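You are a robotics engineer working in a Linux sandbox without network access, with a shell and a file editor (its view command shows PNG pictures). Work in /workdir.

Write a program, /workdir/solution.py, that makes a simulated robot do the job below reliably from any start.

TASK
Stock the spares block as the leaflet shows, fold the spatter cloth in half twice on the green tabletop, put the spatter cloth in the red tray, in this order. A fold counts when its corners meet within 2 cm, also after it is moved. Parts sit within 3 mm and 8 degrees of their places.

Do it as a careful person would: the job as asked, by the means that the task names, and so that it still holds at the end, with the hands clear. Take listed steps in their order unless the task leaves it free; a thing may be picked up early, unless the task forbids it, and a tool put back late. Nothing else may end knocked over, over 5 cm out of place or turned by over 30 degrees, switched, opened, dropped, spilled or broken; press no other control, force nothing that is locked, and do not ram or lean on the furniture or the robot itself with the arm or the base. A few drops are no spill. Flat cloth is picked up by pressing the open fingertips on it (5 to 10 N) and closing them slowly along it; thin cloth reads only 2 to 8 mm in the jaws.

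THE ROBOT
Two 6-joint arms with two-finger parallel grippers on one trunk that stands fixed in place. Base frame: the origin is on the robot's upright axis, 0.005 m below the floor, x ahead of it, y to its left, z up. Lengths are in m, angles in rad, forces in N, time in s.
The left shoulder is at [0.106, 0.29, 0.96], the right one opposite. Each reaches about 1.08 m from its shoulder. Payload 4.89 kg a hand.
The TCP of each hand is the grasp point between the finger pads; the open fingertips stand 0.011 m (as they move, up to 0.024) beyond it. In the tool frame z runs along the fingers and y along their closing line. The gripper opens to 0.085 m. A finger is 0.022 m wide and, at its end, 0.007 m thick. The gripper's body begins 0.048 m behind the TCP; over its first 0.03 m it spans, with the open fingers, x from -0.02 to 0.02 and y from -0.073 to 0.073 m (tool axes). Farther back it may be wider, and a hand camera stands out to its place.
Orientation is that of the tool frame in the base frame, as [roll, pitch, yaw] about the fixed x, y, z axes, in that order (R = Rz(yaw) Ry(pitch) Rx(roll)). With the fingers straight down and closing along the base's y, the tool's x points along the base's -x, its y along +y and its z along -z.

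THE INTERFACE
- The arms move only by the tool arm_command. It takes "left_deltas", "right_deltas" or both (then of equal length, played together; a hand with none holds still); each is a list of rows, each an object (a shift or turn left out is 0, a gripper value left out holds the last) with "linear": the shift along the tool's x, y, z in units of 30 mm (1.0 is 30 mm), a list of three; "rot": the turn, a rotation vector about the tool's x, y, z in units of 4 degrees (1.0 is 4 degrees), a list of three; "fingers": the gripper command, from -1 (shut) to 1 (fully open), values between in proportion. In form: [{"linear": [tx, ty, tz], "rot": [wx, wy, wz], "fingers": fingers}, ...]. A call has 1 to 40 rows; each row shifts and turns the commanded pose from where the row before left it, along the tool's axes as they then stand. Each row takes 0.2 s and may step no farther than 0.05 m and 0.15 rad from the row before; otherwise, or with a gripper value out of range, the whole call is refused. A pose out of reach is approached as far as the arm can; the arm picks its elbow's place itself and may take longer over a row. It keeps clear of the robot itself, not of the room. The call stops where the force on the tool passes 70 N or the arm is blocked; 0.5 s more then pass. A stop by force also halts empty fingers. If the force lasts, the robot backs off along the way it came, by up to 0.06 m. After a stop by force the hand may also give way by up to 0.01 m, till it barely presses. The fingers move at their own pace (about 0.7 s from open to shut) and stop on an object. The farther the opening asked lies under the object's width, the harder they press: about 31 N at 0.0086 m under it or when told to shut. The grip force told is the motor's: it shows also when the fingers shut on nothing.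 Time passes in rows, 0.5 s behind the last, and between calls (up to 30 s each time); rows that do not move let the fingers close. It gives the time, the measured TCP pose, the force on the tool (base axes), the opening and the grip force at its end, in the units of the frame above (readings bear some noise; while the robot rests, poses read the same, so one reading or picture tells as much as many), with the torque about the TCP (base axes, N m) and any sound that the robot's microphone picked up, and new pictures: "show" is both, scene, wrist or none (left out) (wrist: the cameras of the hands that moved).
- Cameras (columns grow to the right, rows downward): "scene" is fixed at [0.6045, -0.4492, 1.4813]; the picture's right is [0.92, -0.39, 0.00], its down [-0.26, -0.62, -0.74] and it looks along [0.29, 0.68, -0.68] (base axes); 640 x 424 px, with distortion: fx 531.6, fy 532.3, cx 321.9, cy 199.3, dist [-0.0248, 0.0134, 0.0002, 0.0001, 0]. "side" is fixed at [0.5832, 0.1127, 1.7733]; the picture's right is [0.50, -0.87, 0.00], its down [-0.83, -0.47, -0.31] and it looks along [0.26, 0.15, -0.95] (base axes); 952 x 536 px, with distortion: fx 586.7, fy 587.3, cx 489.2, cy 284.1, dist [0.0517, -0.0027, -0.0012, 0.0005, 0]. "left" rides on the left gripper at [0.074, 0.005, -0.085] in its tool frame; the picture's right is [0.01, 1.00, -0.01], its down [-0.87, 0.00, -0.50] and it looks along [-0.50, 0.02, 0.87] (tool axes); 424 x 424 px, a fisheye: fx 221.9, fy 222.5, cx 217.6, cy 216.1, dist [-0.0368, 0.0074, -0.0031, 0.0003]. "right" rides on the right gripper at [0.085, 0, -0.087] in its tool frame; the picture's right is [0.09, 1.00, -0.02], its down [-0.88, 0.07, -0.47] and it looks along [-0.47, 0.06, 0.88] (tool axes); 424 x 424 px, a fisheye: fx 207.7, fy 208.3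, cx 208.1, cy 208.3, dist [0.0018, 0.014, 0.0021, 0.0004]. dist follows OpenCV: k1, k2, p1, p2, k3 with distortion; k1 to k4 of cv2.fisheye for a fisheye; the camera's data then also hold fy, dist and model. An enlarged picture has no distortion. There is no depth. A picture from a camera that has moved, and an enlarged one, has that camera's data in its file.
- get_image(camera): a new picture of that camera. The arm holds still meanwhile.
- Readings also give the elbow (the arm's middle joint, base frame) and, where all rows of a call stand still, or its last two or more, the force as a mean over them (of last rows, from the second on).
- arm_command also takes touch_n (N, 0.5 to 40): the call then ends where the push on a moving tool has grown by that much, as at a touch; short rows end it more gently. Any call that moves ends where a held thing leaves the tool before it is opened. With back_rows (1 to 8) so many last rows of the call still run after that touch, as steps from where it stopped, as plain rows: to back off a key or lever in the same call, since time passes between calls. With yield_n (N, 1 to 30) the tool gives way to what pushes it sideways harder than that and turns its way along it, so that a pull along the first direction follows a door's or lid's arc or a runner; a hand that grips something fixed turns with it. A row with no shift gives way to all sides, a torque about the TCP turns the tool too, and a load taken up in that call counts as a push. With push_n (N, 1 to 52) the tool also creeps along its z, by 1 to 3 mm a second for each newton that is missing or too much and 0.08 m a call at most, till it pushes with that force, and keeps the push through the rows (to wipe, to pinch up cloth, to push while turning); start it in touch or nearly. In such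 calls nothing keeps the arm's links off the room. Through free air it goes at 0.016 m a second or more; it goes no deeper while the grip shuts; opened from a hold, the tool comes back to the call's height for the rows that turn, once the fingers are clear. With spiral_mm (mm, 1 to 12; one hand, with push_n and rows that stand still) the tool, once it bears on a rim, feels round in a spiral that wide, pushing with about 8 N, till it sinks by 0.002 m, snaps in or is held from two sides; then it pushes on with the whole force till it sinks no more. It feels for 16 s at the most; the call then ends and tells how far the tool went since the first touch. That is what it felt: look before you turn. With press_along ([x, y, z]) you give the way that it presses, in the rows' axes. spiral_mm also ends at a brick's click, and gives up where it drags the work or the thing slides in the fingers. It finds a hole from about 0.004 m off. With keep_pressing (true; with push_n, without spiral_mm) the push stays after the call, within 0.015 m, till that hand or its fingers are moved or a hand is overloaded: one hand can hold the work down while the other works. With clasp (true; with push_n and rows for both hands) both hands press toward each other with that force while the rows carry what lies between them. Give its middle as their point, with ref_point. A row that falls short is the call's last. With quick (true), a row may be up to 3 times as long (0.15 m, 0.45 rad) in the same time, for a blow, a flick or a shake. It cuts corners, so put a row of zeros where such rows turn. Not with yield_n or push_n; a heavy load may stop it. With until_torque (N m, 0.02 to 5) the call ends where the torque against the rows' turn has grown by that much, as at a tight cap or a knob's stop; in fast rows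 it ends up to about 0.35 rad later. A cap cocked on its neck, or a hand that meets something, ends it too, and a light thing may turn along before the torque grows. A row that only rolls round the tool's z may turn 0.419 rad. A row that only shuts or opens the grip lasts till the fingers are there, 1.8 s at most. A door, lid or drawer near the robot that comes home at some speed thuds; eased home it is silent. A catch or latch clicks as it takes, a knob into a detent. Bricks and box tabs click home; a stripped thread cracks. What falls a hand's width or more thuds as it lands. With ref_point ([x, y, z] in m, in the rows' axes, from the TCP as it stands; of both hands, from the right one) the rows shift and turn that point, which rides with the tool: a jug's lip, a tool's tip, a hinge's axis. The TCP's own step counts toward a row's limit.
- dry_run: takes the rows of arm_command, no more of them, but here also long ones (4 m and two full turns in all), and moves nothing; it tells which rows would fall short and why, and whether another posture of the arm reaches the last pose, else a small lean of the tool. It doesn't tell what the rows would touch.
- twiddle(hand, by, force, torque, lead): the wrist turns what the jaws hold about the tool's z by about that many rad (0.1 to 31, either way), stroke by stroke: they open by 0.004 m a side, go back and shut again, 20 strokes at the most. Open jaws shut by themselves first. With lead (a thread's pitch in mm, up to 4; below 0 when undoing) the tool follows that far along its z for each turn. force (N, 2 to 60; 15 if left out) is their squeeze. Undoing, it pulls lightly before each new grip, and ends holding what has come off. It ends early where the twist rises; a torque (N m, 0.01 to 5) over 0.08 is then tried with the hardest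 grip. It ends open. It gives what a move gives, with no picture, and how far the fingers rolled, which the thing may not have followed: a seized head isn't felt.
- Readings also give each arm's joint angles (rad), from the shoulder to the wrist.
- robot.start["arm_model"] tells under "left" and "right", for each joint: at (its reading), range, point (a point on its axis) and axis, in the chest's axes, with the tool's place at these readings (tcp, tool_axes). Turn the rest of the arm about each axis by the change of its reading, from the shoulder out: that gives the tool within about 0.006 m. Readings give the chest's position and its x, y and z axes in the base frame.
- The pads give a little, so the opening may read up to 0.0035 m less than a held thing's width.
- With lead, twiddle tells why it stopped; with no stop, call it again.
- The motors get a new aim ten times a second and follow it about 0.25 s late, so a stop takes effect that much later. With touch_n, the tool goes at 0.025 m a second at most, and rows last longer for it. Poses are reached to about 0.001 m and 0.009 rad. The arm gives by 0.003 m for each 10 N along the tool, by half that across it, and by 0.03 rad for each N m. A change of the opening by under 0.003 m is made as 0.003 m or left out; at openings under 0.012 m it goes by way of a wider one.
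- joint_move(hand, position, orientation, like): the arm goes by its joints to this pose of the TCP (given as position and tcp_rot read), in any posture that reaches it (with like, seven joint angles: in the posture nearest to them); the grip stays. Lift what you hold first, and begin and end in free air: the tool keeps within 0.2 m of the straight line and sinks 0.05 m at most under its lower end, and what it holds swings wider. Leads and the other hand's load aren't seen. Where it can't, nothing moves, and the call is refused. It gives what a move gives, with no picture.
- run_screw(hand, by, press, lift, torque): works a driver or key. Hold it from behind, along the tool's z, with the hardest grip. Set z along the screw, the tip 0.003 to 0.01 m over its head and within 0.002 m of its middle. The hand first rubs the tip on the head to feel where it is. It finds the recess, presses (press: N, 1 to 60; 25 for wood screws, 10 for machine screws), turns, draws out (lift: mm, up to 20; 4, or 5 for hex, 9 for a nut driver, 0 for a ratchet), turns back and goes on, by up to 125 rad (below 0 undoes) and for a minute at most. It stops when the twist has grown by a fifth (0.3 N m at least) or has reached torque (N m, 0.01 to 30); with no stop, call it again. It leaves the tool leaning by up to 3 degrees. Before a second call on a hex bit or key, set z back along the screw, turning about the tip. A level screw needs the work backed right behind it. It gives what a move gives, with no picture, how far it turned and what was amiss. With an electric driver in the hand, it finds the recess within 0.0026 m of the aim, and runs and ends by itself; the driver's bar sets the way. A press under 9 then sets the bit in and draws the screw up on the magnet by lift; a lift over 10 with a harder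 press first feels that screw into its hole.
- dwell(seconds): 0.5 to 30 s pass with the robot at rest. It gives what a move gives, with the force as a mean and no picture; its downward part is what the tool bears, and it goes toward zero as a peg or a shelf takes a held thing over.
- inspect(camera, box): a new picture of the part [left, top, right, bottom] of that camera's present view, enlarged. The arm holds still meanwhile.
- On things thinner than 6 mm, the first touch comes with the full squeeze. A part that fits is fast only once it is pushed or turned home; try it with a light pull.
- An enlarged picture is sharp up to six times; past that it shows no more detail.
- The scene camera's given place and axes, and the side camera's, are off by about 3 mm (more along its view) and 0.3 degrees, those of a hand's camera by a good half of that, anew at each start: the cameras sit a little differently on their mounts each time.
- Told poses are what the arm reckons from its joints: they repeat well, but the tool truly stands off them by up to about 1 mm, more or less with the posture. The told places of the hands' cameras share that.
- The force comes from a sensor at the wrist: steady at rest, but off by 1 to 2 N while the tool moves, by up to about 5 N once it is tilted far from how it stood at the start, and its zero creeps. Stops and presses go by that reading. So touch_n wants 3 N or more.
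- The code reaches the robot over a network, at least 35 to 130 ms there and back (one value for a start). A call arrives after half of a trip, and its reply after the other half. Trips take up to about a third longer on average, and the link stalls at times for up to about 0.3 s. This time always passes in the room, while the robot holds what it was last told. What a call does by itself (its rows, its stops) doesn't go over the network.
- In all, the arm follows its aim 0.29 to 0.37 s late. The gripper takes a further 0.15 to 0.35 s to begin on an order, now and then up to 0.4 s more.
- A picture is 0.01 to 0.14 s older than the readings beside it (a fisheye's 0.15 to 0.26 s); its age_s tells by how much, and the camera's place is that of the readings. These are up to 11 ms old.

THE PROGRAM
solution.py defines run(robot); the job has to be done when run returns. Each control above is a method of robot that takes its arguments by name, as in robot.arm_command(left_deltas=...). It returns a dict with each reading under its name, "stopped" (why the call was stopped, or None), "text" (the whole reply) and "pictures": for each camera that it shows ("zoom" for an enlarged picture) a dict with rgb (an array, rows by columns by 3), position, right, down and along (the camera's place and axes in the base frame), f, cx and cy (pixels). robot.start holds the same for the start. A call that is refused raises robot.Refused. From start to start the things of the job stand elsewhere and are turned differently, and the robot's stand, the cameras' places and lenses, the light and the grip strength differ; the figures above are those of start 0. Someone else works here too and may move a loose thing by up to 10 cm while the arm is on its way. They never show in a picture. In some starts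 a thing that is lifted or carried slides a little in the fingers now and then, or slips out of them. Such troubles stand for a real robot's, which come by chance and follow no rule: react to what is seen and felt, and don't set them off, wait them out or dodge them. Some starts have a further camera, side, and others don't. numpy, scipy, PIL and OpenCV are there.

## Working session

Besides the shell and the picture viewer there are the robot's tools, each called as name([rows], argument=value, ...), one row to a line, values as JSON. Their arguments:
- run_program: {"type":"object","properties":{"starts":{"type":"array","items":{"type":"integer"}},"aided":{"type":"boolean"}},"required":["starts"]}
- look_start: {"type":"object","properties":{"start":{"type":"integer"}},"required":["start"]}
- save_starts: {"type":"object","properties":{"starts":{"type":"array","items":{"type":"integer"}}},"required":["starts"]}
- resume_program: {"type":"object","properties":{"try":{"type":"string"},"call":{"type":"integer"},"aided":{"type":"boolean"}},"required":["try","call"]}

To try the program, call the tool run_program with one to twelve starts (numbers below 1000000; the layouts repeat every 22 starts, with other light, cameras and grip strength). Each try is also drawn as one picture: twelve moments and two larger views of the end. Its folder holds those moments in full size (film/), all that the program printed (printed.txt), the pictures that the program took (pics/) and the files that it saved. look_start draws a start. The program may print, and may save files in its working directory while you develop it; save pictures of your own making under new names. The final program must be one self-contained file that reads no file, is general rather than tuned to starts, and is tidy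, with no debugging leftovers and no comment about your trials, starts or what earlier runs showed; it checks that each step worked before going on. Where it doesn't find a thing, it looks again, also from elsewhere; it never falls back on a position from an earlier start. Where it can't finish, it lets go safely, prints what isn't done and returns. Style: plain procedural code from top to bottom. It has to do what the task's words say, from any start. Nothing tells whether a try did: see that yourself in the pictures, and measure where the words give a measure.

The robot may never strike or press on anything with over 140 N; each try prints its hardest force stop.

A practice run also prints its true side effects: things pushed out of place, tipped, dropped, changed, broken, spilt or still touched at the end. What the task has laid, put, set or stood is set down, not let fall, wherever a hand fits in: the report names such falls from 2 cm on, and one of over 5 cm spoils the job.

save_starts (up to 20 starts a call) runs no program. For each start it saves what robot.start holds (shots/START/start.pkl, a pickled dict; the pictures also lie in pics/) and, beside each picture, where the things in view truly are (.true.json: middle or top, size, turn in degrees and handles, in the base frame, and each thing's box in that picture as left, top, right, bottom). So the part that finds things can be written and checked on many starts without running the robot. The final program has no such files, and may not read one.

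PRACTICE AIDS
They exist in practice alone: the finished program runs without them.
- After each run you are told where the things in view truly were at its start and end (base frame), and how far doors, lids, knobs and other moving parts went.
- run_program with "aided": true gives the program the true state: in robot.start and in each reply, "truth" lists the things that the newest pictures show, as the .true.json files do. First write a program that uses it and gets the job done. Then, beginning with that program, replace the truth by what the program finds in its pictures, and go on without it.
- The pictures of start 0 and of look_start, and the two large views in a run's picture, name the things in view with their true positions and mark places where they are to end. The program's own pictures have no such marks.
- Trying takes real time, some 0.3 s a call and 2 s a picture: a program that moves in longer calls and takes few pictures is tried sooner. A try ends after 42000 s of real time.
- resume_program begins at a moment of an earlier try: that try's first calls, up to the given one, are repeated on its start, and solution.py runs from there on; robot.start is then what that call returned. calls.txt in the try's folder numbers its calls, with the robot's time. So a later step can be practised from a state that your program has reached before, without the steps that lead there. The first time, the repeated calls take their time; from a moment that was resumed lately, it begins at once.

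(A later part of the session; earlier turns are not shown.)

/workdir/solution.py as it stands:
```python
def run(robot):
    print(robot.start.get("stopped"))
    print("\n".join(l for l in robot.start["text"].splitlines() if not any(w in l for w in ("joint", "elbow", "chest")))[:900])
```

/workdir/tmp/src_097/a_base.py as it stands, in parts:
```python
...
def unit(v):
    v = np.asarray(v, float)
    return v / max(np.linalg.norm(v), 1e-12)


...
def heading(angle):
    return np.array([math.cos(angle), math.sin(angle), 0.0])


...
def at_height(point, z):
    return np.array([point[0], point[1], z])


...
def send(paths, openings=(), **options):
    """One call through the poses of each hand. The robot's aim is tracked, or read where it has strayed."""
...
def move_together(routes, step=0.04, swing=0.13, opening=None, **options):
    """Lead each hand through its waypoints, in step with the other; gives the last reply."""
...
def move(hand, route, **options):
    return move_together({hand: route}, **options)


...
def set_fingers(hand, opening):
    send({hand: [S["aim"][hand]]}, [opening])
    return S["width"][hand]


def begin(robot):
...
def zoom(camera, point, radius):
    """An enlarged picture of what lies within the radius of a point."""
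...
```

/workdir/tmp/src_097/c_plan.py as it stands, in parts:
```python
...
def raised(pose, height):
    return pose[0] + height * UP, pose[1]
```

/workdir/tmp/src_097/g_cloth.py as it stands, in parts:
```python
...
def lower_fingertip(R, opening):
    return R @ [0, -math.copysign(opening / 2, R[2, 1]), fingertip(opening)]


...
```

resume_program(try="100_start247", call=154)

```text
start 247: the program ran to its end; ended at 320 s after 0 calls; force stops 1, the hardest at 77 N; side effects: kit block is still touched; kit tip1 is still touched; picture: runs/103_start247/film.png
truly, at the start (base frame, m): spares block middle [0.815, -0.185, 0.763], turned -122.0 degrees; gas nozzle middle [0.789, -0.11, 0.765], turned 91.0 degrees; contact tip middle [0.711, -0.198, 0.746], turned 51.0 degrees; gas nozzle middle [0.618, -0.265, 0.765], turned -103.0 degrees; contact tip middle [0.67, -0.249, 0.746], turned 45.0 degrees; gas nozzle middle [0.732, -0.149, 0.765], turned 32.0 degrees; contact tip middle [0.738, -0.267, 0.746], turned 60.0 degrees; gas nozzle middle [0.584, -0.312, 0.765], turned -107.0 degrees; contact tip middle [0.737, -0.34, 0.746], turned 65.0 degrees; spatter cloth middle [0.688, -0.517, 0.742], its own corners [[0.649, -0.318, 0.741], [0.488, -0.546, 0.742], [0.736, -0.702, 0.741], [0.875, -0.5, 0.741]], 97% lying open; green tabletop top [0.519, -0.874, 0.74], turned -131.0 degrees; red tray top [0.951, -0.359, 0.744], turned -126.0 degrees; degreaser spray bottle middle [0.82, 0.174, 0.853], turned 65.0 degrees; blue work t-shirt middle [0.36, -0.778, 0.763], its own corners (two of the hem, then the upper outer ends) [[0.545, -0.676, 0.742], [0.396, -0.732, 0.741], [0.426, -0.878, 0.753], [0.5, -0.731, 0.756]], the middle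 of its top edge [0.266, -0.911, 0.781], 23% lying open
truly, at the end (base frame, m): spares block middle [0.813, -0.184, 0.763], turned -123.0 degrees; gas nozzle middle [0.862, -0.144, 0.788], turned 141.0 degrees; contact tip middle [0.785, -0.19, 0.773], turned 43.0 degrees; gas nozzle middle [0.818, -0.212, 0.788], turned -70.0 degrees; contact tip middle [0.763, -0.225, 0.774], turned 120.0 degrees; gas nozzle middle [0.84, -0.178, 0.788], turned 66.0 degrees; contact tip middle [0.828, -0.122, 0.773], turned 29.0 degrees; gas nozzle middle [0.797, -0.246, 0.788], turned -69.0 degrees; contact tip middle [0.807, -0.156, 0.773], turned 46.0 degrees; spatter cloth middle [0.688, -0.517, 0.742], its own corners [[0.649, -0.318, 0.741], [0.488, -0.546, 0.742], [0.736, -0.702, 0.741], [0.875, -0.5, 0.741]], 97% lying open; green tabletop top [0.519, -0.874, 0.74], turned -131.0 degrees; red tray top [0.951, -0.359, 0.744], turned -126.0 degrees; red tray middle [0.951, -0.359, 0.757], turned -126.0 degrees; brush jar middle [1.024, 0.078, 0.795], turned -71.0 degrees; degreaser spray bottle middle [0.82, 0.174, 0.853], turned 65.0 degrees; round frame foot middle [0.701, 0.438, 0.761], turned 10.0 degrees
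stopped in row 2 (right hand): the force on the tool passed its limit at 77 N (the readings are from after the stop); the commanded pose is now the measured one
time_s: 319.5
left_position: [0.4593, 0.4196, 1.1291]
left_tcp_rot: [-3.141, -0.002, 3.14]
left_ft_force: [-0.2, -0.5, -0.1]
left_mean force: [-0.07, -0.6, 0.33]
left_moment: [0.07, -0.02, 0.0]
left_width: 0.0851
left_gripper_force: 0.1
right_position: [0.7512, -0.2256, 0.7893]
right_tcp_rot: [3.138, 0.243, 3.11]
right_ft_force: [-5.8, 0.4, 2.3]
right_mean force: [-1.31, -0.41, 6.36]
right_moment: [-0.03, -0.03, 0.0]
right_width: 0.0115
right_gripper_force: 19.7
the right tool went since the first touch: [-0.0027, 0.0006, -0.0034]
stops so far: 1, the hardest at 77 N
stopped in row 2 (right hand): the force on the tool passed its limit at 77 N (the readings are from after the stop); the commanded pose is now the measured one
```

resume_program(try="100_start238", call=184)

```text
start 238: the program ran to its end; ended at 399 s after 0 calls; force stops 0; side effects: kit cloth is still touched; picture: runs/104_start238/film.png
truly, at the start (base frame, m): spares block middle [0.798, 0.404, 0.77], turned -107.0 degrees; gas nozzle middle [0.738, 0.516, 0.772], turned 54.0 degrees; contact tip middle [0.75, 0.26, 0.752], turned 79.0 degrees; gas nozzle middle [0.717, 0.438, 0.772], turned 152.0 degrees; contact tip middle [0.701, 0.223, 0.752], turned 79.0 degrees; gas nozzle middle [0.672, 0.19, 0.772], turned 72.0 degrees; contact tip middle [0.827, 0.277, 0.752], turned 89.0 degrees; gas nozzle middle [0.696, 0.332, 0.772], turned -40.0 degrees; contact tip middle [0.811, 0.245, 0.752], turned 88.0 degrees; spatter cloth middle [0.813, 0.035, 0.747], its own corners [[0.689, 0.194, 0.747],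 [0.648, -0.081, 0.748], [0.94, -0.108, 0.747], [0.972, 0.134, 0.747]], 98% lying open; green tabletop top [0.935, -0.363, 0.746], turned -96.0 degrees; red tray top [1.009, 0.325, 0.75], turned -96.0 degrees; degreaser spray bottle middle [0.522, 0.685, 0.858], turned 150.0 degrees; blue work t-shirt middle [0.75, -0.373, 0.768], its own corners (two of the hem, then the upper outer ends) [[0.845, -0.185, 0.747], [0.754, -0.315, 0.747], [0.861, -0.419, 0.758], [0.839, -0.256, 0.762]], the middle of its top edge [0.747, -0.536, 0.787], 23% lying open
truly, at the end (base frame, m): spares block middle [0.798, 0.404, 0.77], turned -107.0 degrees; gas nozzle middle [0.811, 0.378, 0.796], turned 38.0 degrees; contact tip middle [0.771, 0.39, 0.781], turned 75.0 degrees; gas nozzle middle [0.824, 0.419, 0.796], turned -163.0 degrees; contact tip middle [0.76, 0.349, 0.781], turned 62.0 degrees; gas nozzle middle [0.801, 0.337, 0.796], turned 128.0 degrees; contact tip middle [0.796, 0.472, 0.781], turned 165.0 degrees; gas nozzle middle [0.836, 0.459, 0.796], turned 36.0 degrees; contact tip middle [0.783, 0.431, 0.781], turned 152.0 degrees; spatter cloth middle [0.76, 0.046, 0.747], its own corners [[0.631, 0.202, 0.75], [0.597, -0.075, 0.75], [0.888, -0.096, 0.747], [0.913, 0.154, 0.747]], 99% lying open; green tabletop top [0.935, -0.363, 0.746], turned -96.0 degrees; red tray top [1.009, 0.325, 0.75], turned -96.0 degrees; blue work t-shirt middle [0.75, -0.373, 0.768], its own corners (two of the hem, then the upper outer ends) [[0.845, -0.185, 0.747], [0.754, -0.315, 0.747], [0.861, -0.419, 0.758], [0.839, -0.256, 0.762]], the middle of its top edge [0.747, -0.536, 0.787], 23% lying open; red tray middle [1.009, 0.325, 0.763], turned -96.0 degrees
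None
time_s: 399.4
left_position: [0.6252, 0.1714, 0.7581]
left_tcp_rot: [2.142, 0.002, 1.454]
left_ft_force: [0.2, -1.7, 1.0]
left_moment: [0.22, 0.12, 0.2]
left_width: 0.0156
left_gripper_force: 0.1
right_position: [0.6017, -0.0464, 0.7578]
right_tcp_rot: [-2.145, 0.009, -1.681]
right_ft_force: [-3.1, -0.3, -0.8]
right_moment: [0.01, -0.35, 0.02]
right_width: 0.0164
right_gripper_force: 0.1
```

```bash
cd /workdir && python - <<'EOF'
import re
t=open('runs/101_start238/texts.txt').read().split('\n# ')
for c in t:
    h=c.splitlines()[0]
    if ('clamp_overhang' in h and 'fold_first' in h or 'feel_edge' in h or "'carry_cloth', 'clamp_overhang'" in h or 'work_fingers' in h) and 160<int(h.split()[0])<190:
        print(h[:170]); print('   ',' '.join(l.replace('_position','').replace('_ft_force',' F') for l in c.splitlines()[1:] if re.match(r'(left|right)_(position|ft_force|width)|stopped',l))[:330])
EOF
```

```text
164 arm_command ['send', 'move_together', 'go_high', 'feel_edge', 'fold_and_stow'] {'left_deltas': 15, 'right_deltas': 15} 
    left: [0.6178, 0.1664, 0.9194] left F: [0.6, -1.1, 1.6] left_width: 0.0227 right: [0.5939, -0.052, 0.918] right F: [-1.8, -0.4, 0.3] right_width: 0.0852
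165 arm_command ['send', 'move_together', 'carry_cloth', 'carry_cloth', 'feel_edge'] {'left_deltas': 6, 'right_deltas': 6} 
    left: [0.6177, 0.1645, 0.7622] left F: [-0.3, -1.5, 1.5] left_width: 0.0396 right: [0.5926, -0.0541, 0.763] right F: [-2.7, -0.5, -0.2] right_width: 0.0404
166 arm_command ['send', 'move_together', 'move', 'feel_edge', 'fold_and_stow'] {'left_deltas': 27, 'touch_n': 4} 
    left: [0.6354, 0.1631, 0.7623] left F: [-1.3, -1.6, 1.3] left_width: 0.04 right: [0.5926, -0.0541, 0.7631] right F: [-2.8, -0.5, -0.1] right_width: 0.0404 stopped in row 19 (left hand): the force on the tool changed by as much as was asked; the commanded pose now lies on the row's line, as far along as the tool got
167 arm_command ['send', 'move_together', 'move', 'feel_edge', 'fold_and_stow'] {'left_deltas': 3} 
    left: [0.6172, 0.1652, 0.8038] left F: [-0.4, -2.0, 1.3] left_width: 0.0396 right: [0.5926, -0.0541, 0.7631] right F: [-2.7, -0.3, -0.2] right_width: 0.0404
168 arm_command ['send', 'move_together', 'move', 'feel_edge', 'fold_and_stow'] {'right_deltas': 27, 'touch_n': 4} 
    left: [0.6174, 0.1651, 0.8039] left F: [-0.3, -2.0, 0.9] left_width: 0.0396 right: [0.6107, -0.0562, 0.7629] right F: [-4.3, 0.0, -1.3] right_width: 0.0408 stopped in row 19 (right hand): the force on the tool changed by as much as was asked; the commanded pose now lies on the row's line, as far along as the tool got
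169 arm_command ['send', 'move_together', 'move', 'feel_edge', 'fold_and_stow'] {'right_deltas': 3} 
    left: [0.6173, 0.1651, 0.8039] left F: [0.1, -1.7, 1.3] left_width: 0.0396 right: [0.5933, -0.0532, 0.8044] right F: [-2.7, -0.1, -0.8] right_width: 0.0404
184 arm_command ['send', 'move_together', 'carry_cloth', 'carry_cloth', 'clamp_overhang'] {'left_deltas': 7, 'right_deltas': 7} 
    left: [0.6402, 0.1679, 0.7479] left F: [-0.2, -2.0, 1.1] left_width: 0.0628 right: [0.6156, -0.0497, 0.7485] right F: [-3.3, 0.3, -0.7] right_width: 0.0624
185 arm_command ['send', 'move_together', 'carry_cloth', 'carry_cloth', 'clamp_overhang'] {'left_deltas': 4, 'right_deltas': 4, 'touch_n': 4} 
    left: [0.6422, 0.1682, 0.7591] left F: [-0.3, -1.8, 1.3] left_width: 0.0628 right: [0.6177, -0.0493, 0.7602] right F: [-2.9, -0.1, -0.9] right_width: 0.0624
186 arm_command ['send', 'work_fingers', 'work_fingers', 'clamp_overhang', 'clamp_overhang'] {'left_deltas': 12, 'right_deltas': 12} 
    left: [0.6248, 0.1699, 0.7573] left F: [-0.2, -0.9, 1.9] left_width: 0.016 right: [0.6008, -0.0474, 0.7579] right F: [-2.6, 0.0, -0.8] right_width: 0.016
187 arm_command ['send', 'work_fingers', 'work_fingers', 'clamp_overhang', 'clamp_overhang'] {'left_deltas': 9, 'right_deltas': 9} 
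    left: [0.621, 0.1699, 0.7626] left F: [1.0, -1.5, 5.5] left_width: 0.002 right: [0.5967, -0.0473, 0.7627] right F: [-1.8, -0.3, 3.7] right_width: 0.002
```

```bash
cd /workdir && tail -5 runs/104_start238/calls.txt; python - <<'EOF'
import glob
def dur(f):
    c=[l.split() for l in open(f)]; t=[0]+[float(x[1]) for x in c]
    return [(int(x[0]),x[3][0],round(b-a,1)) for x,a,b in zip(c,t,t[1:])]
for f in sorted(glob.glob('runs/096_*/calls.txt')+glob.glob('runs/100_*/calls.txt')):
    d=dur(f); k=[i for i,x in enumerate(d) if x[1]=='d']
    if not k: continue
    k=k[0]; print(f[5:17],' '.join(f"{d[k+j][2]:.1f}" for j in (-12,-11,-9,-5,-4,-3,-2,13,14,16,20,21,22,23,38,39,41,46,47,48,49) if k+j<len(d)), len(d)-k)
EOF
```

```text
180 388.4 s get_image
181 392.3 s arm_command
182 394.5 s arm_command
183 396.1 s arm_command
184 399.4 s arm_command
096_start236 2.7 2.2 1.4 2.2 1.6 3.2 2.6 2.5 2.2 1.4 2.2 1.6 3.2 2.6 2.3 2.2 1.0 2.3 1.6 3.2 2.6 61
096_start237 2.6 2.2 1.4 2.2 1.6 3.1 2.6 2.5 2.2 1.4 2.2 1.6 3.2 2.5 2.3 2.2 1.0 2.2 1.6 3.1 2.6 61
096_start239 2.4 2.1 1.3 2.2 1.5 3.2 2.6 2.4 2.1 1.3 2.1 1.6 3.2 2.5 2.2 2.2 1.0 2.2 1.5 3.2 2.5 61
096_start240 2.6 2.1 1.3 2.3 1.5 3.2 2.5 2.7 2.1 1.3 2.2 1.5 3.2 2.6 2.5 2.1 1.2 2.1 1.6 3.2 2.5 61
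096_start241 2.4 2.1 1.4 2.1 1.7 3.1 2.5 2.5 2.1 1.4 2.3 1.7 3.1 2.5 2.2 2.1 1.3 2.1 1.7 3.1 2.5 61
096_start242 2.7 2.1 1.3 2.1 1.6 3.2 2.5 2.7 2.2 1.4 2.1 1.6 3.1 2.6 2.3 2.2 1.0 2.1 1.6 3.2 2.5 61
096_start243 2.5 2.1 1.3 3.0 1.5 3.1 2.5 2.5 2.1 1.3 2.1 1.5 3.1 2.6 2.3 2.2 1.3 2.1 1.5 3.1 2.5 61
096_start244 2.6 2.1 1.3 2.1 1.5 3.3 2.5 2.6 2.2 1.3 2.1 1.5 3.1 2.5 2.3 2.1 0.9 2.1 1.5 3.1 2.6 61
096_start245 2.3 2.2 1.4 2.4 1.6 3.1 2.6 2.8 2.1 1.4 2.2 1.6 3.2 2.6 2.4 2.1 1.2 2.2 1.6 3.2 2.6 61
096_start246 2.5 2.1 1.3 2.2 1.5 3.2 2.6 2.4 2.1 1.3 2.2 1.5 3.2 2.5 2.3 2.2 1.2 2.2 1.6 3.1 2.6 61
100_start238 2.8 2.2 1.5 2.2 1.6 1.9 2.7 2.7 2.3 1.4 2.2 1.7 3.2 2.6 2.5 2.3 1.3 2.3 1.6 3.2 2.8 61
100_start247 2.4 2.1 1.3 2.3 1.6 3.1 2.5 2.5 2.1 1.3 2.2 1.6 3.1 2.5 2.2 2.2 0.9 2.2 1.5 3.1 2.6 61
100_start248 2.4 2.1 1.3 2.9 1.7 3.0 2.5 2.3 2.1 1.3 2.1 1.4 3.1 2.5 2.2 2.0 1.3 1.5 3.0 2.5 4.2 60
100_start249 2.4 2.1 1.4 2.1 1.5 3.2 2.5 2.3 2.2 1.5 2.2 1.7 3.1 2.6 2.2 2.2 1.0 2.2 1.5 3.2 2.5 61
100_start250 2.7 2.0 1.3 3.0 1.4 3.1 2.5 2.8 2.0 1.3 2.9 1.5 3.1 2.5 2.3 2.0 0.9 2.0 1.5 3.1 2.5 61
100_start251 2.5 2.0 1.2 2.0 1.6 3.9 2.4 2.5 2.0 1.2 2.9 1.4 3.9 2.4 2.3 2.0 1.1 2.1 1.4 3.0 2.5 61
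100_start252 2.7 2.1 1.2 2.1 1.7 3.0 2.5 2.3 2.0 1.3 2.1 1.5 3.0 2.5 2.4 2.0 1.1 2.1 1.4 3.1 2.5 61
100_start253 2.4 2.1 1.4 2.2 1.5 3.2 2.5 2.5 2.2 1.3 2.2 1.5 3.1 2.6 2.3 2.1 0.9 2.2 1.5 3.1 2.7 61
100_start254 2.6 2.1 1.5 2.3 1.5 3.2 2.5 2.3 2.2 1.3 3.1 1.6 3.1 2.5 2.3 2.1 1.1 2.4 1.5 3.1 2.6 61
100_start255 2.5 2.1 1.3 2.1 1.7 3.1 2.4 2.5 2.1 1.3 2.0 1.5 3.1 2.5 2.5 2.1 1.1 2.0 1.7 3.1 2.4 61
100_start256 3.5 2.1 1.3 3.0 1.7 3.2 2.5 2.5 2.1 1.3 2.3 1.5 3.1 2.5 2.3 2.1 1.1 2.2 1.5 3.1 2.5 61
100_start257 2.5 2.2 1.4 2.2 1.6 3.3 2.6 2.4 2.1 1.4 2.2 1.6 3.1 2.6 2.3 2.2 1.2 2.1 1.6 3.2 2.5 61
```

```bash
cd /workdir && cat > src/xg.py <<'EOF'

def run(robot):
    begin(robot)
    R = {h: S["pose"][h][1] for h in HANDS}
    tip = {h: S["pose"][h][0] + lower_fingertip(R[h], CLAMP_OPENING) for h in HANDS}
    inward = unit(at_height(R["left"][:, 2] + R["right"][:, 2], 0))
    def pose(h, a, z, o): return tip[h] + a * inward + z * UP - lower_fingertip(R[h], o), R[h]
    for lag in (0, 1, 2):
        for ahead in (0, 0.0007, 0.0014, 0.0021, 0.0027):
            out = []
            for rep in range(4):
                path = np.linspace((ahead, 0, CLAMP_OPENING), (ahead, 0.014, 0.016), 12)
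                ops = [CLAMP_OPENING] * lag + [p[2] for p in path]
                path = list(path) + [path[-1]] * lag
                r = send({h: [pose(h, *p) for p in path] for h in HANDS}, ops, touch_n=4)
                out.append((r["stopped"] or "-").replace("stopped in row", "").replace("the force on the tool", "")[:42].replace("changed by as much as", "T"))
                send({h: [pose(h, -0.002, 0.005, 0.016)] * 5 for h in HANDS}, [CLAMP_OPENING])
                move_together({h: [pose(h, ahead, 0, CLAMP_OPENING)] for h in HANDS}, step=0.003)
            print(lag, ahead, out)
EOF
cat src/[a-h]_*.py src/xg.py > solution.py
```

```text
(no output)
```

resume_program(try="100_start238", call=183)

```text
start 238: the program ran to its end; ended at 797 s after 180 calls; force stops 0; side effects: none; picture: runs/105_start238/film.png
truly, at the start (base frame, m): spares block middle [0.798, 0.404, 0.77], turned -107.0 degrees; gas nozzle middle [0.738, 0.516, 0.772], turned 54.0 degrees; contact tip middle [0.75, 0.26, 0.752], turned 79.0 degrees; gas nozzle middle [0.717, 0.438, 0.772], turned 152.0 degrees; contact tip middle [0.701, 0.223, 0.752], turned 79.0 degrees; gas nozzle middle [0.672, 0.19, 0.772], turned 72.0 degrees; contact tip middle [0.827, 0.277, 0.752], turned 89.0 degrees; gas nozzle middle [0.696, 0.332, 0.772], turned -40.0 degrees; contact tip middle [0.811, 0.245, 0.752], turned 88.0 degrees; spatter cloth middle [0.813, 0.035, 0.747], its own corners [[0.689, 0.194, 0.747], [0.648, -0.081, 0.748], [0.94, -0.108, 0.747], [0.972, 0.134, 0.747]], 98% lying open; green tabletop top [0.935, -0.363, 0.746], turned -96.0 degrees; red tray top [1.009, 0.325, 0.75], turned -96.0 degrees; degreaser spray bottle middle [0.522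, 0.685, 0.858], turned 150.0 degrees; blue work t-shirt middle [0.75, -0.373, 0.768], its own corners (two of the hem, then the upper outer ends) [[0.845, -0.185, 0.747], [0.754, -0.315, 0.747], [0.861, -0.419, 0.758], [0.839, -0.256, 0.762]], the middle of its top edge [0.747, -0.536, 0.787], 23% lying open
truly, at the end (base frame, m): spares block middle [0.798, 0.404, 0.77], turned -107.0 degrees; gas nozzle middle [0.811, 0.378, 0.796], turned 38.0 degrees; contact tip middle [0.771, 0.39, 0.781], turned 75.0 degrees; gas nozzle middle [0.824, 0.419, 0.796], turned -163.0 degrees; contact tip middle [0.76, 0.349, 0.781], turned 60.0 degrees; gas nozzle middle [0.801, 0.337, 0.796], turned 128.0 degrees; contact tip middle [0.796, 0.472, 0.781], turned 165.0 degrees; gas nozzle middle [0.836, 0.459, 0.796], turned 36.0 degrees; contact tip middle [0.783, 0.431, 0.781], turned 152.0 degrees; spatter cloth middle [0.76, 0.045, 0.747], its own corners [[0.632, 0.201, 0.745], [0.598, -0.076, 0.744], [0.888, -0.096, 0.747], [0.913, 0.153, 0.747]], 99% lying open; green tabletop top [0.935, -0.363, 0.746], turned -96.0 degrees; red tray top [1.009, 0.325, 0.75], turned -96.0 degrees; blue work t-shirt middle [0.75, -0.373, 0.768], its own corners (two of the hem, then the upper outer ends) [[0.845, -0.185, 0.747], [0.754, -0.315, 0.747], [0.861, -0.419, 0.758], [0.839, -0.256, 0.762]], the middle of its top edge [0.747, -0.536, 0.787], 23% lying open; red tray middle [1.009, 0.325, 0.763], turned -96.0 degrees
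0 0 [' 5 (right hand):  T wa', ' 3 (right hand):  T wa', ' 3 (right hand):  T wa', ' 5 (left hand):  T was']
0 0.0007 [' 4 (right hand):  T wa', ' 4 (right hand):  T wa', ' 4 (right hand):  T wa', ' 4 (left hand):  T was']
0 0.0014 [' 3 (right hand):  T wa', ' 4 (right hand):  T wa', ' 3 (right hand):  T wa', ' 4 (right hand):  T wa']
0 0.0021 [' 4 (right hand):  T wa', ' 3 (right hand):  T wa', ' 4 (right hand):  T wa', ' 3 (right hand):  T wa']
0 0.0027 [' 3 (right hand):  T wa', ' 3 (left hand):  T was', ' 3 (right hand):  T wa', ' 4 (right hand):  T wa']
1 0 ['-', '-', '-', '-']
1 0.0007 [' 6 (right hand):  T wa', '-', '-', '-']
1 0.0014 [' 5 (right hand):  T wa', ' 5 (right hand):  T wa', ' 7 (right hand):  T wa', ' 5 (right hand):  T wa']
1 0.0021 [' 6 (right hand):  T wa', ' 5 (right hand):  T wa', ' 5 (right hand):  T wa', ' 4 (right hand):  T wa']
1 0.0027 [' 5 (right hand):  T wa', ' 5 (left hand):  T was', ' 5 (right hand):  T wa', ' 5 (left hand):  T was']
2 0 ['-', '-', '-', '-']
2 0.0007 [' 11 (right hand):  T w', '-', '-', '-']
2 0.0014 ['-', '-', '-', '-']
2 0.0021 [' 10 (right hand):  T w', ' 8 (right hand):  T wa', ' 7 (right hand):  T wa', ' 6 (right hand):  T wa']
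2 0.0027 [' 8 (right hand):  T wa', ' 5 (right hand):  T wa', ' 6 (right hand):  T wa', ' 5 (left hand):  T was']
```

```bash
cd /workdir && cat > src/xg.py <<'EOF'

def show(r): print("|".join(l for l in r["text"].splitlines() if not any(w in l for w in ("joint", "elbow", "chest", "left", "tcp_rot", "stops so")))[:400])
def run(robot):
    begin(robot); show(robot.start)
    pose = S["aim"]["right"]
    show(move("right", [raised(pose, -0.008)], step=0.0012, touch_n=8))
    zoom("right", pose[0] - 0.02 * UP, 0.05)
    show(send({"right": [S["aim"]["right"]] * 2}, push_n=8, spiral_mm=4, press_along=(-UP @ pose[1]).tolist()))
    zoom("right", pose[0] - 0.02 * UP, 0.05)
EOF
cat src/[a-h]_*.py src/xg.py > solution.py; python - <<'EOF'
import glob,re
n=0
for f in sorted(glob.glob('/workdir/runs/*/texts.txt')):
    T=open(f).read().split('\n# ')
    for i,c in enumerate(T):
        if 'spiral_mm' in c.splitlines()[0] and int(f.split('/')[-2][:3])>20:
            n+=1; h='left' if 'left_deltas' in c.splitlines()[0] else 'right'
            g=lambda c,k:re.search(k+r': (.*)',c).group(1)
            print(f.split('/')[-2],c.split()[0],'%.1fs'%(float(g(c,'time_s'))-float(g(T[i-1],'time_s'))),'dz %.1f'%(1000*(eval(g(c,h+'_position'))[2]-eval(g(T[i-1],h+'_position'))[2])),g(T[i-1],h+'_width'),g(c,h+'_width'),(re.search('first touch: (.*)',c) or [0,''])[1],(re.search(r'stopped in.*?: (.*)',c) or [0,''])[1][:60])
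EOF
```

```text
047_start101 55 8.5s dz -21.0 0.0173 0.0173 [0.0008, 0.0022, -0.0006] it sank and bears again, or is held from two sides; the comm
047_start101 68 6.5s dz -17.5 0.0184 0.0184 [-0.0002, 0.0024, -0.0001] it sank and bears again, or is held from two sides; the comm
047_start101 133 5.5s dz -11.5 0.0139 0.0139 [-0.0022, -0.0008, 0.0001] it sank and bears again, or is held from two sides; the comm
047_start101 155 4.0s dz -12.3 0.0139 0.0139 [-0.0012, -0.0002, -0.0125] it sank and bears again, or is held from two sides; the comm
047_start109 96 14.0s dz -12.2 0.0133 0.0116 [0.0004, -0.0033, -0.0123] it sank and bears again, or is held from two sides; the comm
047_start93 31 9.2s dz -19.7 0.016 0.016 [0.0004, -0.001, -0.0003] it sank and bears again, or is held from two sides; the comm
047_start93 44 18.7s dz -19.4 0.016 0.016 [-0.0014, 0.0005, -0.0002] 
047_start93 57 6.4s dz -19.1 0.016 0.016 [0.0017, 0.0009, 0.0] it sank and bears again, or is held from two sides; the comm
047_start93 70 8.8s dz -14.5 0.016 0.016 [-0.0015, 0.0022, 0.0] it sank and bears again, or is held from two sides; the comm
047_start93 134 3.3s dz -11.8 0.0132 0.0132 [0.0, 0.0, -0.0117] it sank and bears again, or is held from two sides; the comm
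047_start97 88 7.3s dz -7.3 0.0139 0.0139 [-0.0002, -0.002, 0.0] it sank and bears again, or is held from two sides; the comm
048_start108 66 18.5s dz -21.7 0.0156 0.0151 [-0.0057, 0.0027, -0.0032] 
048_start108 138 4.3s dz -12.0 0.0127 0.0127 [0.0004, 0.0013, -0.0117] it sank and bears again, or is held from two sides; the comm
048_start108 160 7.3s dz -12.1 0.0127 0.0112 [-0.0007, -0.0016, -0.0017] it sank and bears again, or is held from two sides; the comm
048_start115 129 17.9s dz -12.7 0.0133 0.0133 [0.0005, -0.0004, -0.002] 
048_start115 172 4.9s dz -12.1 0.0133 0.0133 [0.0009, 0.0005, -0.012] it sank and bears again, or is held from two sides; the comm
048_start125 54 7.4s dz -19.7 0.0163 0.0163 [-0.0013, -0.0011, 0.0] it sank and bears again, or is held from two sides; the comm
048_start125 151 3.4s dz -11.5 0.0136 0.0136 [-0.0004, -0.0001, -0.0115] it sank and bears again, or is held from two sides; the comm
048_start89 135 9.8s dz -11.5 0.0139 0.0139 [0.0009, -0.0011, -0.0026] it sank and bears again, or is held from two sides; the comm
048_start94 162 18.3s dz -12.9 0.0144 0.0144 [-0.0013, -0.0011, -0.001] 
053_start130 31 19.6s dz -22.7 0.0156 0.0152 [-0.0019, 0.0061, -0.0032] 
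053_start130 198 5.0s dz -12.0 0.0128 0.0128 [-0.0005, -0.0015, -0.012] it sank and bears again, or is held from two sides; the comm
053_start133 112 6.9s dz -12.9 0.014 0.014 [0.0024, 0.0013, -0.0125] it sank and bears again, or is held from two sides; the comm
053_start134 59 8.9s dz -20.4 0.0171 0.0171 [-0.0002, 0.0008, 0.0] it sank and bears again, or is held from two sides; the comm
053_start134 185 18.8s dz -11.6 0.0137 0.0132 [-0.0065, -0.0006, -0.0004] 
053_start137 88 6.6s dz -11.0 0.0133 0.0133 [-0.0012, -0.0008, 0.0] it sank and bears again, or is held from two sides; the comm
053_start137 110 7.0s dz -11.2 0.0133 0.0133 [-0.0001, 0.0001, 0.0001] it sank and bears again, or is held from two sides; the comm
053_start139 109 8.6s dz -14.5 0.0141 0.0118 [0.0015, -0.0002, -0.0141] it sank and bears again, or is held from two sides; the comm
053_start141 111 7.1s dz -11.1 0.0125 0.012 [-0.0005, -0.0013, 0.0] it sank and bears again, or is held from two sides; the comm
061_start152 130 17.3s dz -1.9 0.0128 0.0128 [0.0, -0.0002, -0.0018] 
061_start152 131 5.7s dz -5.9 0.0128 0.0112 [-0.002, -0.0001, -0.0061] it sank and bears again, or is held from two sides; the comm
061_start153 89 15.8s dz -15.7 0.0132 0.0115 [0.0012, 0.001, -0.005] the force on the tool passed its limit at 116 N (the reading
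061_start153 120 16.5s dz -14.5 0.0132 0.0115 [-0.0005, -0.0053, -0.0034] it sank and bears again, or is held from two sides; the comm
061_start153 168 12.6s dz -14.3 0.0132 0.0115 [0.0005, 0.0039, -0.0037] the force on the tool passed its limit at 91 N (the readings
061_start153 190 13.0s dz -14.4 0.0132 0.0132 [-0.0042, 0.0056, -0.0034] the force on the tool passed its limit at 70 N (the readings
061_start154 131 18.1s dz -13.7 0.0137 0.0132 [0.0016, -0.002, -0.0021] 
061_start155 113 4.8s dz -11.8 0.0141 0.0141 [-0.0013, 0.0005, 0.0] it sank and bears again, or is held from two sides; the comm
061_start155 135 7.7s dz -11.6 0.0141 0.0141 [-0.0022, -0.0003, 0.0] it sank and bears again, or is held from two sides; the comm
061_start157 93 18.2s dz -14.2 0.0132 0.0112 [-0.0042, 0.0001, -0.0033] 
061_start157 115 12.0s dz -10.7 0.0132 0.0112 [0.0024, -0.0001, -0.0104] it sank and bears again, or is held from two sides; the comm
061_start163 154 18.4s dz -12.7 0.014 0.014 [-0.0004, 0.0005, -0.0012] 
061_start164 92 7.4s dz -12.1 0.0148 0.0148 [-0.0004, -0.0009, 0.0] it sank and bears again, or is held from two sides; the comm
062_start153 112 17.3s dz -7.0 0.0132 0.0115 [0.0003, 0.0, -0.0068] 
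062_start155 158 7.3s dz -11.8 0.0141 0.0141 [0.0016, -0.0016, -0.012] it sank and bears again, or is held from two sides; the comm
062_start156 112 7.9s dz -12.1 0.0132 0.0132 [0.0011, -0.0015, -0.0124] it sank and bears again, or is held from two sides; the comm
063_start130 132 7.0s dz -12.6 0.0128 0.0128 [-0.0008, 0.0011, -0.0126] it sank and bears again, or is held from two sides; the comm
063_start153 132 5.2s dz -12.9 0.0132 0.0132 [-0.0012, -0.0012, -0.0127] it sank and bears again, or is held from two sides; the comm
063_start154 146 5.5s dz -11.9 0.0115 0.0115 [-0.0013, 0.0006, -0.0119] it sank and bears again, or is held from two sides; the comm
063_start163 132 5.3s dz -12.4 0.014 0.014 [0.0002, -0.0012, -0.0125] it sank and bears again, or is held from two sides; the comm
064_start163 125 8.4s dz -12.3 0.014 0.014 [0.0008, -0.0023, -0.0124] it sank and bears again, or is held from two sides; the comm
064_start163 148 7.9s dz -12.3 0.014 0.014 [0.0011, -0.0024, -0.0124] it sank and bears again, or is held from two sides; the comm
069_start134 89 4.1s dz -12.0 0.0132 0.0132 [0.0005, 0.0004, -0.0118] it sank and bears again, or is held from two sides; the comm
069_start134 112 4.9s dz -11.7 0.0132 0.0132 [0.0007, -0.0006, -0.0118] it sank and bears again, or is held from two sides; the comm
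069_start140 133 18.2s dz -13.7 0.0135 0.0117 [-0.0075, -0.0026, -0.0023] 
069_start143 111 15.2s dz -7.3 0.0132 0.0115 [0.0024, 0.0028, -0.0074] it sank and bears again, or is held from two sides; the comm
069_start143 155 7.0s dz -12.4 0.0132 0.0132 [-0.002, 0.0012, -0.0124] it sank and bears again, or is held from two sides; the comm
069_start144 142 5.2s dz -12.5 0.0141 0.0141 [-0.0006, -0.0017, -0.0124] it sank and bears again, or is held from two sides; the comm
069_start145 135 3.6s dz -12.4 0.0141 0.0141 [0.0008, 0.001, -0.0124] it sank and bears again, or is held from two sides; the comm
069_start145 158 6.1s dz -13.0 0.0141 0.0141 [-0.0011, 0.0018, -0.0129] it sank and bears again, or is held from two sides; the comm
069_start147 132 6.2s dz -11.6 0.0115 0.0115 [-0.001, 0.0004, -0.0117] it sank and bears again, or is held from two sides; the comm
070_start137 132 3.2s dz -11.4 0.0133 0.0133 [0.0008, 0.0002, -0.0116] it sank and bears again, or is held from two sides; the comm
070_start137 155 17.9s dz -11.0 0.0133 0.0133 [-0.0057, -0.0018, -0.0004] 
070_start141 153 5.2s dz -12.7 0.014 0.014 [-0.0008, -0.0018, -0.0124] it sank and bears again, or is held from two sides; the comm
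070_start142 135 4.5s dz -13.0 0.0149 0.0149 [0.0007, -0.0012, -0.0128] it sank and bears again, or is held from two sides; the comm
070_start144 103 5.0s dz -12.4 0.0123 0.0121 [0.0011, -0.0014, -0.0124] it sank and bears again, or is held from two sides; the comm
070_start144 126 7.4s dz -12.1 0.0141 0.0141 [-0.0015, -0.0005, -0.0001] it sank and bears again, or is held from two sides; the comm
070_start144 149 18.4s dz -12.2 0.0123 0.0121 [-0.0005, -0.0028, -0.0003] 
070_start151 132 4.6s dz -11.9 0.0133 0.0133 [0.0002, -0.0007, -0.012] it sank and bears again, or is held from two sides; the comm
070_start152 132 6.9s dz -12.4 0.0128 0.0128 [0.001, -0.0011, -0.0122] it sank and bears again, or is held from two sides; the comm
071_start137 155 5.0s dz -11.5 0.0133 0.0133 [-0.0027, 0.0004, -0.0114] it sank and bears again, or is held from two sides; the comm
071_start149 99 5.7s dz -11.5 0.0128 0.0128 [-0.0011, 0.0012, -0.0114] it sank and bears again, or is held from two sides; the comm
071_start149 165 6.2s dz -10.6 0.0112 0.0112 [0.001, 0.0023, -0.0003] it sank and bears again, or is held from two sides; the comm
077_start183 128 11.2s dz -12.4 0.014 0.014 [-0.0004, -0.0013, -0.0007] it sank and bears again, or is held from two sides; the comm
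078_start180 152 6.2s dz -12.4 0.0121 0.0121 [-0.0017, 0.0017, -0.0124] it sank and bears again, or is held from two sides; the comm
078_start180 175 4.6s dz -12.7 0.0136 0.0121 [0.0005, 0.0009, -0.0125] it sank and bears again, or is held from two sides; the comm
078_start191 207 4.0s dz -11.9 0.0135 0.0135 [-0.0009, 0.0008, -0.0118] it sank and bears again, or is held from two sides; the comm
090_start140 112 4.7s dz -11.9 0.0135 0.0135 [0.0003, -0.0012, -0.012] it sank and bears again, or is held from two sides; the comm
090_start218 108 5.0s dz -11.5 0.0112 0.0112 [-0.0002, -0.0021, -0.0115] it sank and bears again, or is held from two sides; the comm
090_start218 152 4.2s dz -11.8 0.0112 0.0112 [0.0007, 0.0009, -0.0116] it sank and bears again, or is held from two sides; the comm
101_start238 90 6.2s dz -13.5 0.014 0.012 [-0.0008, -0.0008, -0.0135] it sank and bears again, or is held from two sides; the comm
```

resume_program(try="100_start247", call=152)

```text
start 247: the program ran to its end; ended at 309 s after 5 calls; force stops 0; side effects: kit tip1 is still touched; picture: runs/106_start247/film.png
truly, at the start (base frame, m): spares block middle [0.815, -0.185, 0.763], turned -122.0 degrees; gas nozzle middle [0.789, -0.11, 0.765], turned 91.0 degrees; contact tip middle [0.711, -0.198, 0.746], turned 51.0 degrees; gas nozzle middle [0.618, -0.265, 0.765], turned -103.0 degrees; contact tip middle [0.67, -0.249, 0.746], turned 45.0 degrees; gas nozzle middle [0.732, -0.149, 0.765], turned 32.0 degrees; contact tip middle [0.738, -0.267, 0.746], turned 60.0 degrees; gas nozzle middle [0.584, -0.312, 0.765], turned -107.0 degrees; contact tip middle [0.737, -0.34, 0.746], turned 65.0 degrees; spatter cloth middle [0.688, -0.517, 0.742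], its own corners [[0.649, -0.318, 0.741], [0.488, -0.546, 0.742], [0.736, -0.702, 0.741], [0.875, -0.5, 0.741]], 97% lying open; green tabletop top [0.519, -0.874, 0.74], turned -131.0 degrees; red tray top [0.951, -0.359, 0.744], turned -126.0 degrees; degreaser spray bottle middle [0.82, 0.174, 0.853], turned 65.0 degrees; blue work t-shirt middle [0.36, -0.778, 0.763], its own corners (two of the hem, then the upper outer ends) [[0.545, -0.676, 0.742], [0.396, -0.732, 0.741], [0.426, -0.878, 0.753], [0.5, -0.731, 0.756]], the middle of its top edge [0.266, -0.911, 0.781], 23% lying open
truly, at the end (base frame, m): spares block middle [0.815, -0.185, 0.763], turned -122.0 degrees; gas nozzle middle [0.864, -0.143, 0.788], turned 141.0 degrees; contact tip middle [0.787, -0.191, 0.773], turned 44.0 degrees; gas nozzle middle [0.821, -0.212, 0.788], turned -69.0 degrees; contact tip middle [0.766, -0.226, 0.773], turned 90.0 degrees; gas nozzle middle [0.842, -0.177, 0.788], turned 67.0 degrees; contact tip middle [0.829, -0.122, 0.773], turned 30.0 degrees; gas nozzle middle [0.8, -0.247, 0.788], turned -68.0 degrees; contact tip middle [0.808, -0.157, 0.773], turned 47.0 degrees; spatter cloth middle [0.688, -0.517, 0.742], its own corners [[0.649, -0.318, 0.741], [0.488, -0.546, 0.742], [0.736, -0.702, 0.741], [0.875, -0.5, 0.741]], 97% lying open; green tabletop top [0.519, -0.874, 0.74], turned -131.0 degrees; red tray top [0.951, -0.359, 0.744], turned -126.0 degrees; red tray middle [0.951, -0.359, 0.757], turned -126.0 degrees; brush jar middle [1.024, 0.078, 0.795], turned -71.0 degrees; degreaser spray bottle middle [0.82, 0.174, 0.853], turned 65.0 degrees; round frame foot middle [0.701, 0.438, 0.761], turned 10.0 degrees
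time_s: 302.8|right_position: [0.7542, -0.2258, 0.8044]|right_ft_force: [-0.6, 0.5, 0.2]|right_moment: [-0.04, -0.16, -0.01]|right_width: 0.0133|right_gripper_force: 20.1|stopped in row 7 (right hand): the force on the tool changed by as much as was asked; the commanded pose now lies on the row's line, as far along as the tool got
time_s: 304.5|right_position: [0.7542, -0.2258, 0.8044]|right_ft_force: [-0.5, 0.7, 0.2]|right_moment: [-0.05, -0.18, -0.02]|right_width: 0.0133|right_gripper_force: 20.1|stopped in row 6 (right hand): the force on the tool changed by as much as was asked; the commanded pose now lies on the row's line, as far along as the tool got
time_s: 309.2|right_position: [0.7541, -0.227, 0.7915]|right_ft_force: [-0.5, 0.1, 0.5]|right_mean force: [-1.93, 0.41, 5.11]|right_moment: [0.0, -0.13, 0.0]|right_width: 0.0133|right_gripper_force: 19.7|the right tool went since the first touch: [0.0, -0.0011, -0.0129]|stopped in row 2 (right hand): it sank and bears again, or is held from two sides; the commanded pose is now the measured one
```

```bash
cd /workdir && for r in 053_start130 061_start153 062_start153 063_start153 069_start140 070_start137; do echo "== $r"; sed -n '/^def insert/,/^def seat_part/p' runs/$r/solution.py | sed -n '6,16p' | grep -n 'move\|send\|for' ; done; cat > src/xg.py <<'EOF'
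import re
def run(robot):
    begin(robot); hand = "right"
    rim = S["aim"][hand]; down = (-UP @ rim[1]).tolist()
    z = lambda: 1000 * (S["pose"][hand][0][2] - rim[0][2])
    send({hand: [S["aim"][hand]] * 2}, push_n=8, spiral_mm=4, press_along=down)
    centre = at_height(S["pose"][hand][0], rim[0][2]); print("first", z())
    k = 0
    for radius in (0.6, 0.9, 1.2, 1.6, 2.2):
        for j in range(7):
            k += 1
            set_fingers(hand, 0.022); move(hand, [(centre - 0.0115 * UP, rim[1])], step=0.002); w = set_fingers(hand, 0)
            pose = (centre + radius / 1000 * heading(2.4 * k), rim[1])
            move(hand, [(centre + 0.007 * UP, rim[1]), raised(pose, 0.009)], step=0.006)
            move(hand, [raised(pose, -0.008)], step=0.002, touch_n=3); out = f"{radius} {math.degrees(2.4 * k) % 360:3.0f} w{w * 1000:.1f} touch {z():.1f}"
            if z() > -5:
                r = send({hand: [S["aim"][hand]] * 10}, push_n=8, press_along=down); out += f" push {z():.1f} F{r[hand + '_ft_force'][2]} {(r['stopped'] or '')[25:90]}"
            if z() > -5:
                t = r["time_s"]
                r = send({hand: [S["aim"][hand]] * 2}, push_n=8, spiral_mm=4, press_along=down)
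                out += f" spiral {z():.1f} {r['time_s'] - t:.0f}s " + (re.search('first touch: (.*)', r["text"]) or [0, ''])[1] + (r['stopped'] or '')[30:50]
            print(out)
            if z() > -5: return
EOF
cat src/[a-h]_*.py src/xg.py > solution.py
```

```text
== 053_start130
1:    move(hand, [raised(pose, end)], step=0.004 if kind is NOZZLE else 0.002, touch_n=3)
2:    for radius in (4, 9):
3:        before = S["pose"][hand][0][2]
4:        if before < pose[0][2] + enough:
6:        send({hand: [S["aim"][hand]] * 2}, push_n=8, spiral_mm=radius, press_along=(-UP @ pose[1]).tolist())
7:        if S["pose"][hand][0][2] < before - 0.005:
== 061_start153
1:    move(hand, [raised(pose, end)], step=0.004 if kind is NOZZLE else 0.002, touch_n=3)
2:    for radius in (4, 9):
3:        before = S["pose"][hand][0][2]
4:        if before < pose[0][2] + enough:
6:        send({hand: [S["aim"][hand]] * 2}, push_n=8, spiral_mm=radius, press_along=(-UP @ pose[1]).tolist())
7:        if S["pose"][hand][0][2] < before - 0.005:
== 062_start153
1:    for step, force in ((0.004 if kind is NOZZLE else 0.002, 3), (0.0012, 8)):
2:        move(hand, [raised(pose, end)], step=step, touch_n=force)
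5:    for radius in (4, 9):
6:        before = S["pose"][hand][0][2]
7:        send({hand: [S["aim"][hand]] * 2}, push_n=8, spiral_mm=radius, press_along=(-UP @ pose[1]).tolist())
8:        if S["pose"][hand][0][2] < before - 0.005:
== 063_start153
1:    for step, force in ((0.004 if kind is NOZZLE else 0.002, 3), (0.0012, 8)):
2:        move(hand, [raised(pose, end)], step=step, touch_n=force)
5:    for radius in (4, 9):
6:        before = S["pose"][hand][0][2]
7:        send({hand: [S["aim"][hand]] * 2}, push_n=8, spiral_mm=radius, press_along=(-UP @ pose[1]).tolist())
8:        if S["pose"][hand][0][2] < before - 0.005:
== 069_start140
1:    for step, force in ((0.004 if kind is NOZZLE else 0.002, 3), (0.0012, 8)):
2:        move(hand, [raised(pose, end)], step=step, touch_n=force)
5:    for radius in (4, 9):
6:        before = S["pose"][hand][0][2]
7:        send({hand: [S["aim"][hand]] * 2}, push_n=8, spiral_mm=radius, press_along=(-UP @ pose[1]).tolist())
8:        if S["pose"][hand][0][2] < before - 0.005:
== 070_start137
1:    for step, force in ((0.004 if kind is NOZZLE else 0.002, 3), (0.0012, 8)):
2:        move(hand, [raised(pose, end)], step=step, touch_n=force)
5:    for radius in (4, 9):
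6:        before = S["pose"][hand][0][2]
7:        send({hand: [S["aim"][hand]] * 2}, push_n=8, spiral_mm=radius, press_along=(-UP @ pose[1]).tolist())
8:        if S["pose"][hand][0][2] < before - 0.005:
```

resume_program(try="100_start247", call=152)

```text
start 247: the program ran to its end; ended at 391 s after 38 calls; force stops 1, the hardest at 70 N; side effects: kit tip1 is still touched; picture: runs/107_start247/film.png
truly, at the start (base frame, m): spares block middle [0.815, -0.185, 0.763], turned -122.0 degrees; gas nozzle middle [0.789, -0.11, 0.765], turned 91.0 degrees; contact tip middle [0.711, -0.198, 0.746], turned 51.0 degrees; gas nozzle middle [0.618, -0.265, 0.765], turned -103.0 degrees; contact tip middle [0.67, -0.249, 0.746], turned 45.0 degrees; gas nozzle middle [0.732, -0.149, 0.765], turned 32.0 degrees; contact tip middle [0.738, -0.267, 0.746], turned 60.0 degrees; gas nozzle middle [0.584, -0.312, 0.765], turned -107.0 degrees; contact tip middle [0.737, -0.34, 0.746], turned 65.0 degrees; spatter cloth middle [0.688, -0.517, 0.742], its own corners [[0.649, -0.318, 0.741], [0.488, -0.546, 0.742], [0.736, -0.702, 0.741], [0.875, -0.5, 0.741]], 97% lying open; green tabletop top [0.519, -0.874, 0.74], turned -131.0 degrees; red tray top [0.951, -0.359, 0.744], turned -126.0 degrees; degreaser spray bottle middle [0.82, 0.174, 0.853], turned 65.0 degrees; blue work t-shirt middle [0.36, -0.778, 0.763], its own corners (two of the hem, then the upper outer ends) [[0.545, -0.676, 0.742], [0.396, -0.732, 0.741], [0.426, -0.878, 0.753], [0.5, -0.731, 0.756]], the middle of its top edge [0.266, -0.911, 0.781], 23% lying open
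truly, at the end (base frame, m): spares block middle [0.814, -0.185, 0.763], turned -122.0 degrees; gas nozzle middle [0.863, -0.144, 0.788], turned 141.0 degrees; contact tip middle [0.786, -0.191, 0.773], turned 44.0 degrees; gas nozzle middle [0.82, -0.212, 0.788], turned -69.0 degrees; contact tip middle [0.764, -0.226, 0.785], turned 120.0 degrees; gas nozzle middle [0.841, -0.178, 0.788], turned 67.0 degrees; contact tip middle [0.829, -0.122, 0.773], turned 29.0 degrees; gas nozzle middle [0.799, -0.247, 0.788], turned -69.0 degrees; contact tip middle [0.808, -0.157, 0.773], turned 47.0 degrees; spatter cloth middle [0.688, -0.517, 0.742], its own corners [[0.649, -0.318, 0.741], [0.488, -0.546, 0.742], [0.736, -0.702, 0.741], [0.875, -0.5, 0.741]], 97% lying open; green tabletop top [0.519, -0.874, 0.74], turned -131.0 degrees; red tray top [0.951, -0.359, 0.744], turned -126.0 degrees; red tray middle [0.951, -0.359, 0.757], turned -126.0 degrees; brush jar middle [1.024, 0.078, 0.795], turned -71.0 degrees; degreaser spray bottle middle [0.82, 0.174, 0.853], turned 65.0 degrees; round frame foot middle [0.701, 0.438, 0.761], turned 10.0 degrees
first -12.399999999999967
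0.6 138 w13.3 touch -7.8
0.6 275 w13.3 touch -0.8 push -11.7 F6.7 
0.6  53 w13.3 touch -3.7 push -3.9 F8.7  spiral -15.0 5s [-0.0035, -0.002, -0.0111] the force on the to
0.6 190 w11.5 touch -0.6 push -0.9 F7.0  spiral -12.6 4s [0.0019, -0.0004, -0.0115] it sank and bears a
0.6 328 w11.5 touch -8.1
0.6 105 w11.5 touch 0.1 push 0.0 F8.8  spiral -2.1 17s [0.0001, -0.0009, -0.0022]
```

```bash
cd /workdir && cat > src/xg.py <<'EOF'
import re
def run(robot):
    begin(robot); hand = "right"
    rim = S["aim"][hand]; down = (-UP @ rim[1]).tolist()
    z = lambda: 1000 * (S["pose"][hand][0][2] - rim[0][2])
    send({hand: [S["aim"][hand]] * 2}, push_n=8, spiral_mm=4, press_along=down)
    centre = at_height(S["pose"][hand][0], rim[0][2]); print("first", z())
    k = 0
    for radius in (0.6, 0.9, 1.2, 1.6):
        for j in range(5):
            k += 1
            set_fingers(hand, 0.022); move(hand, [(centre - 0.0115 * UP, rim[1])], step=0.002); w = set_fingers(hand, 0)
            pose = (centre + radius / 1000 * heading(1.3 * k), rim[1])
            out = f"{radius} w{w * 1000:.1f}:"
            for n in range(24):
                aim = pose[0] + 0.00045 * math.sqrt(n) * heading(2.4 * n), pose[1]
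                go(hand, [(at_height(S["aim"][hand][0], pose[0][2] + 0.009), pose[1]), raised(aim, 0.009)], step=0.006)
                move(hand, [raised(aim, -0.008)], step=0.002, touch_n=3); out += f" {z():.0f}"
                if z() < -5: break
            print(out, f"| w{S['width'][hand] * 1000:.1f}", np.round(1000 * (aim[0] - centre)[:2], 1))
            if z() > -5: return
EOF
cat src/[a-h]_*.py src/xg.py > solution.py
```

```text
(no output)
```

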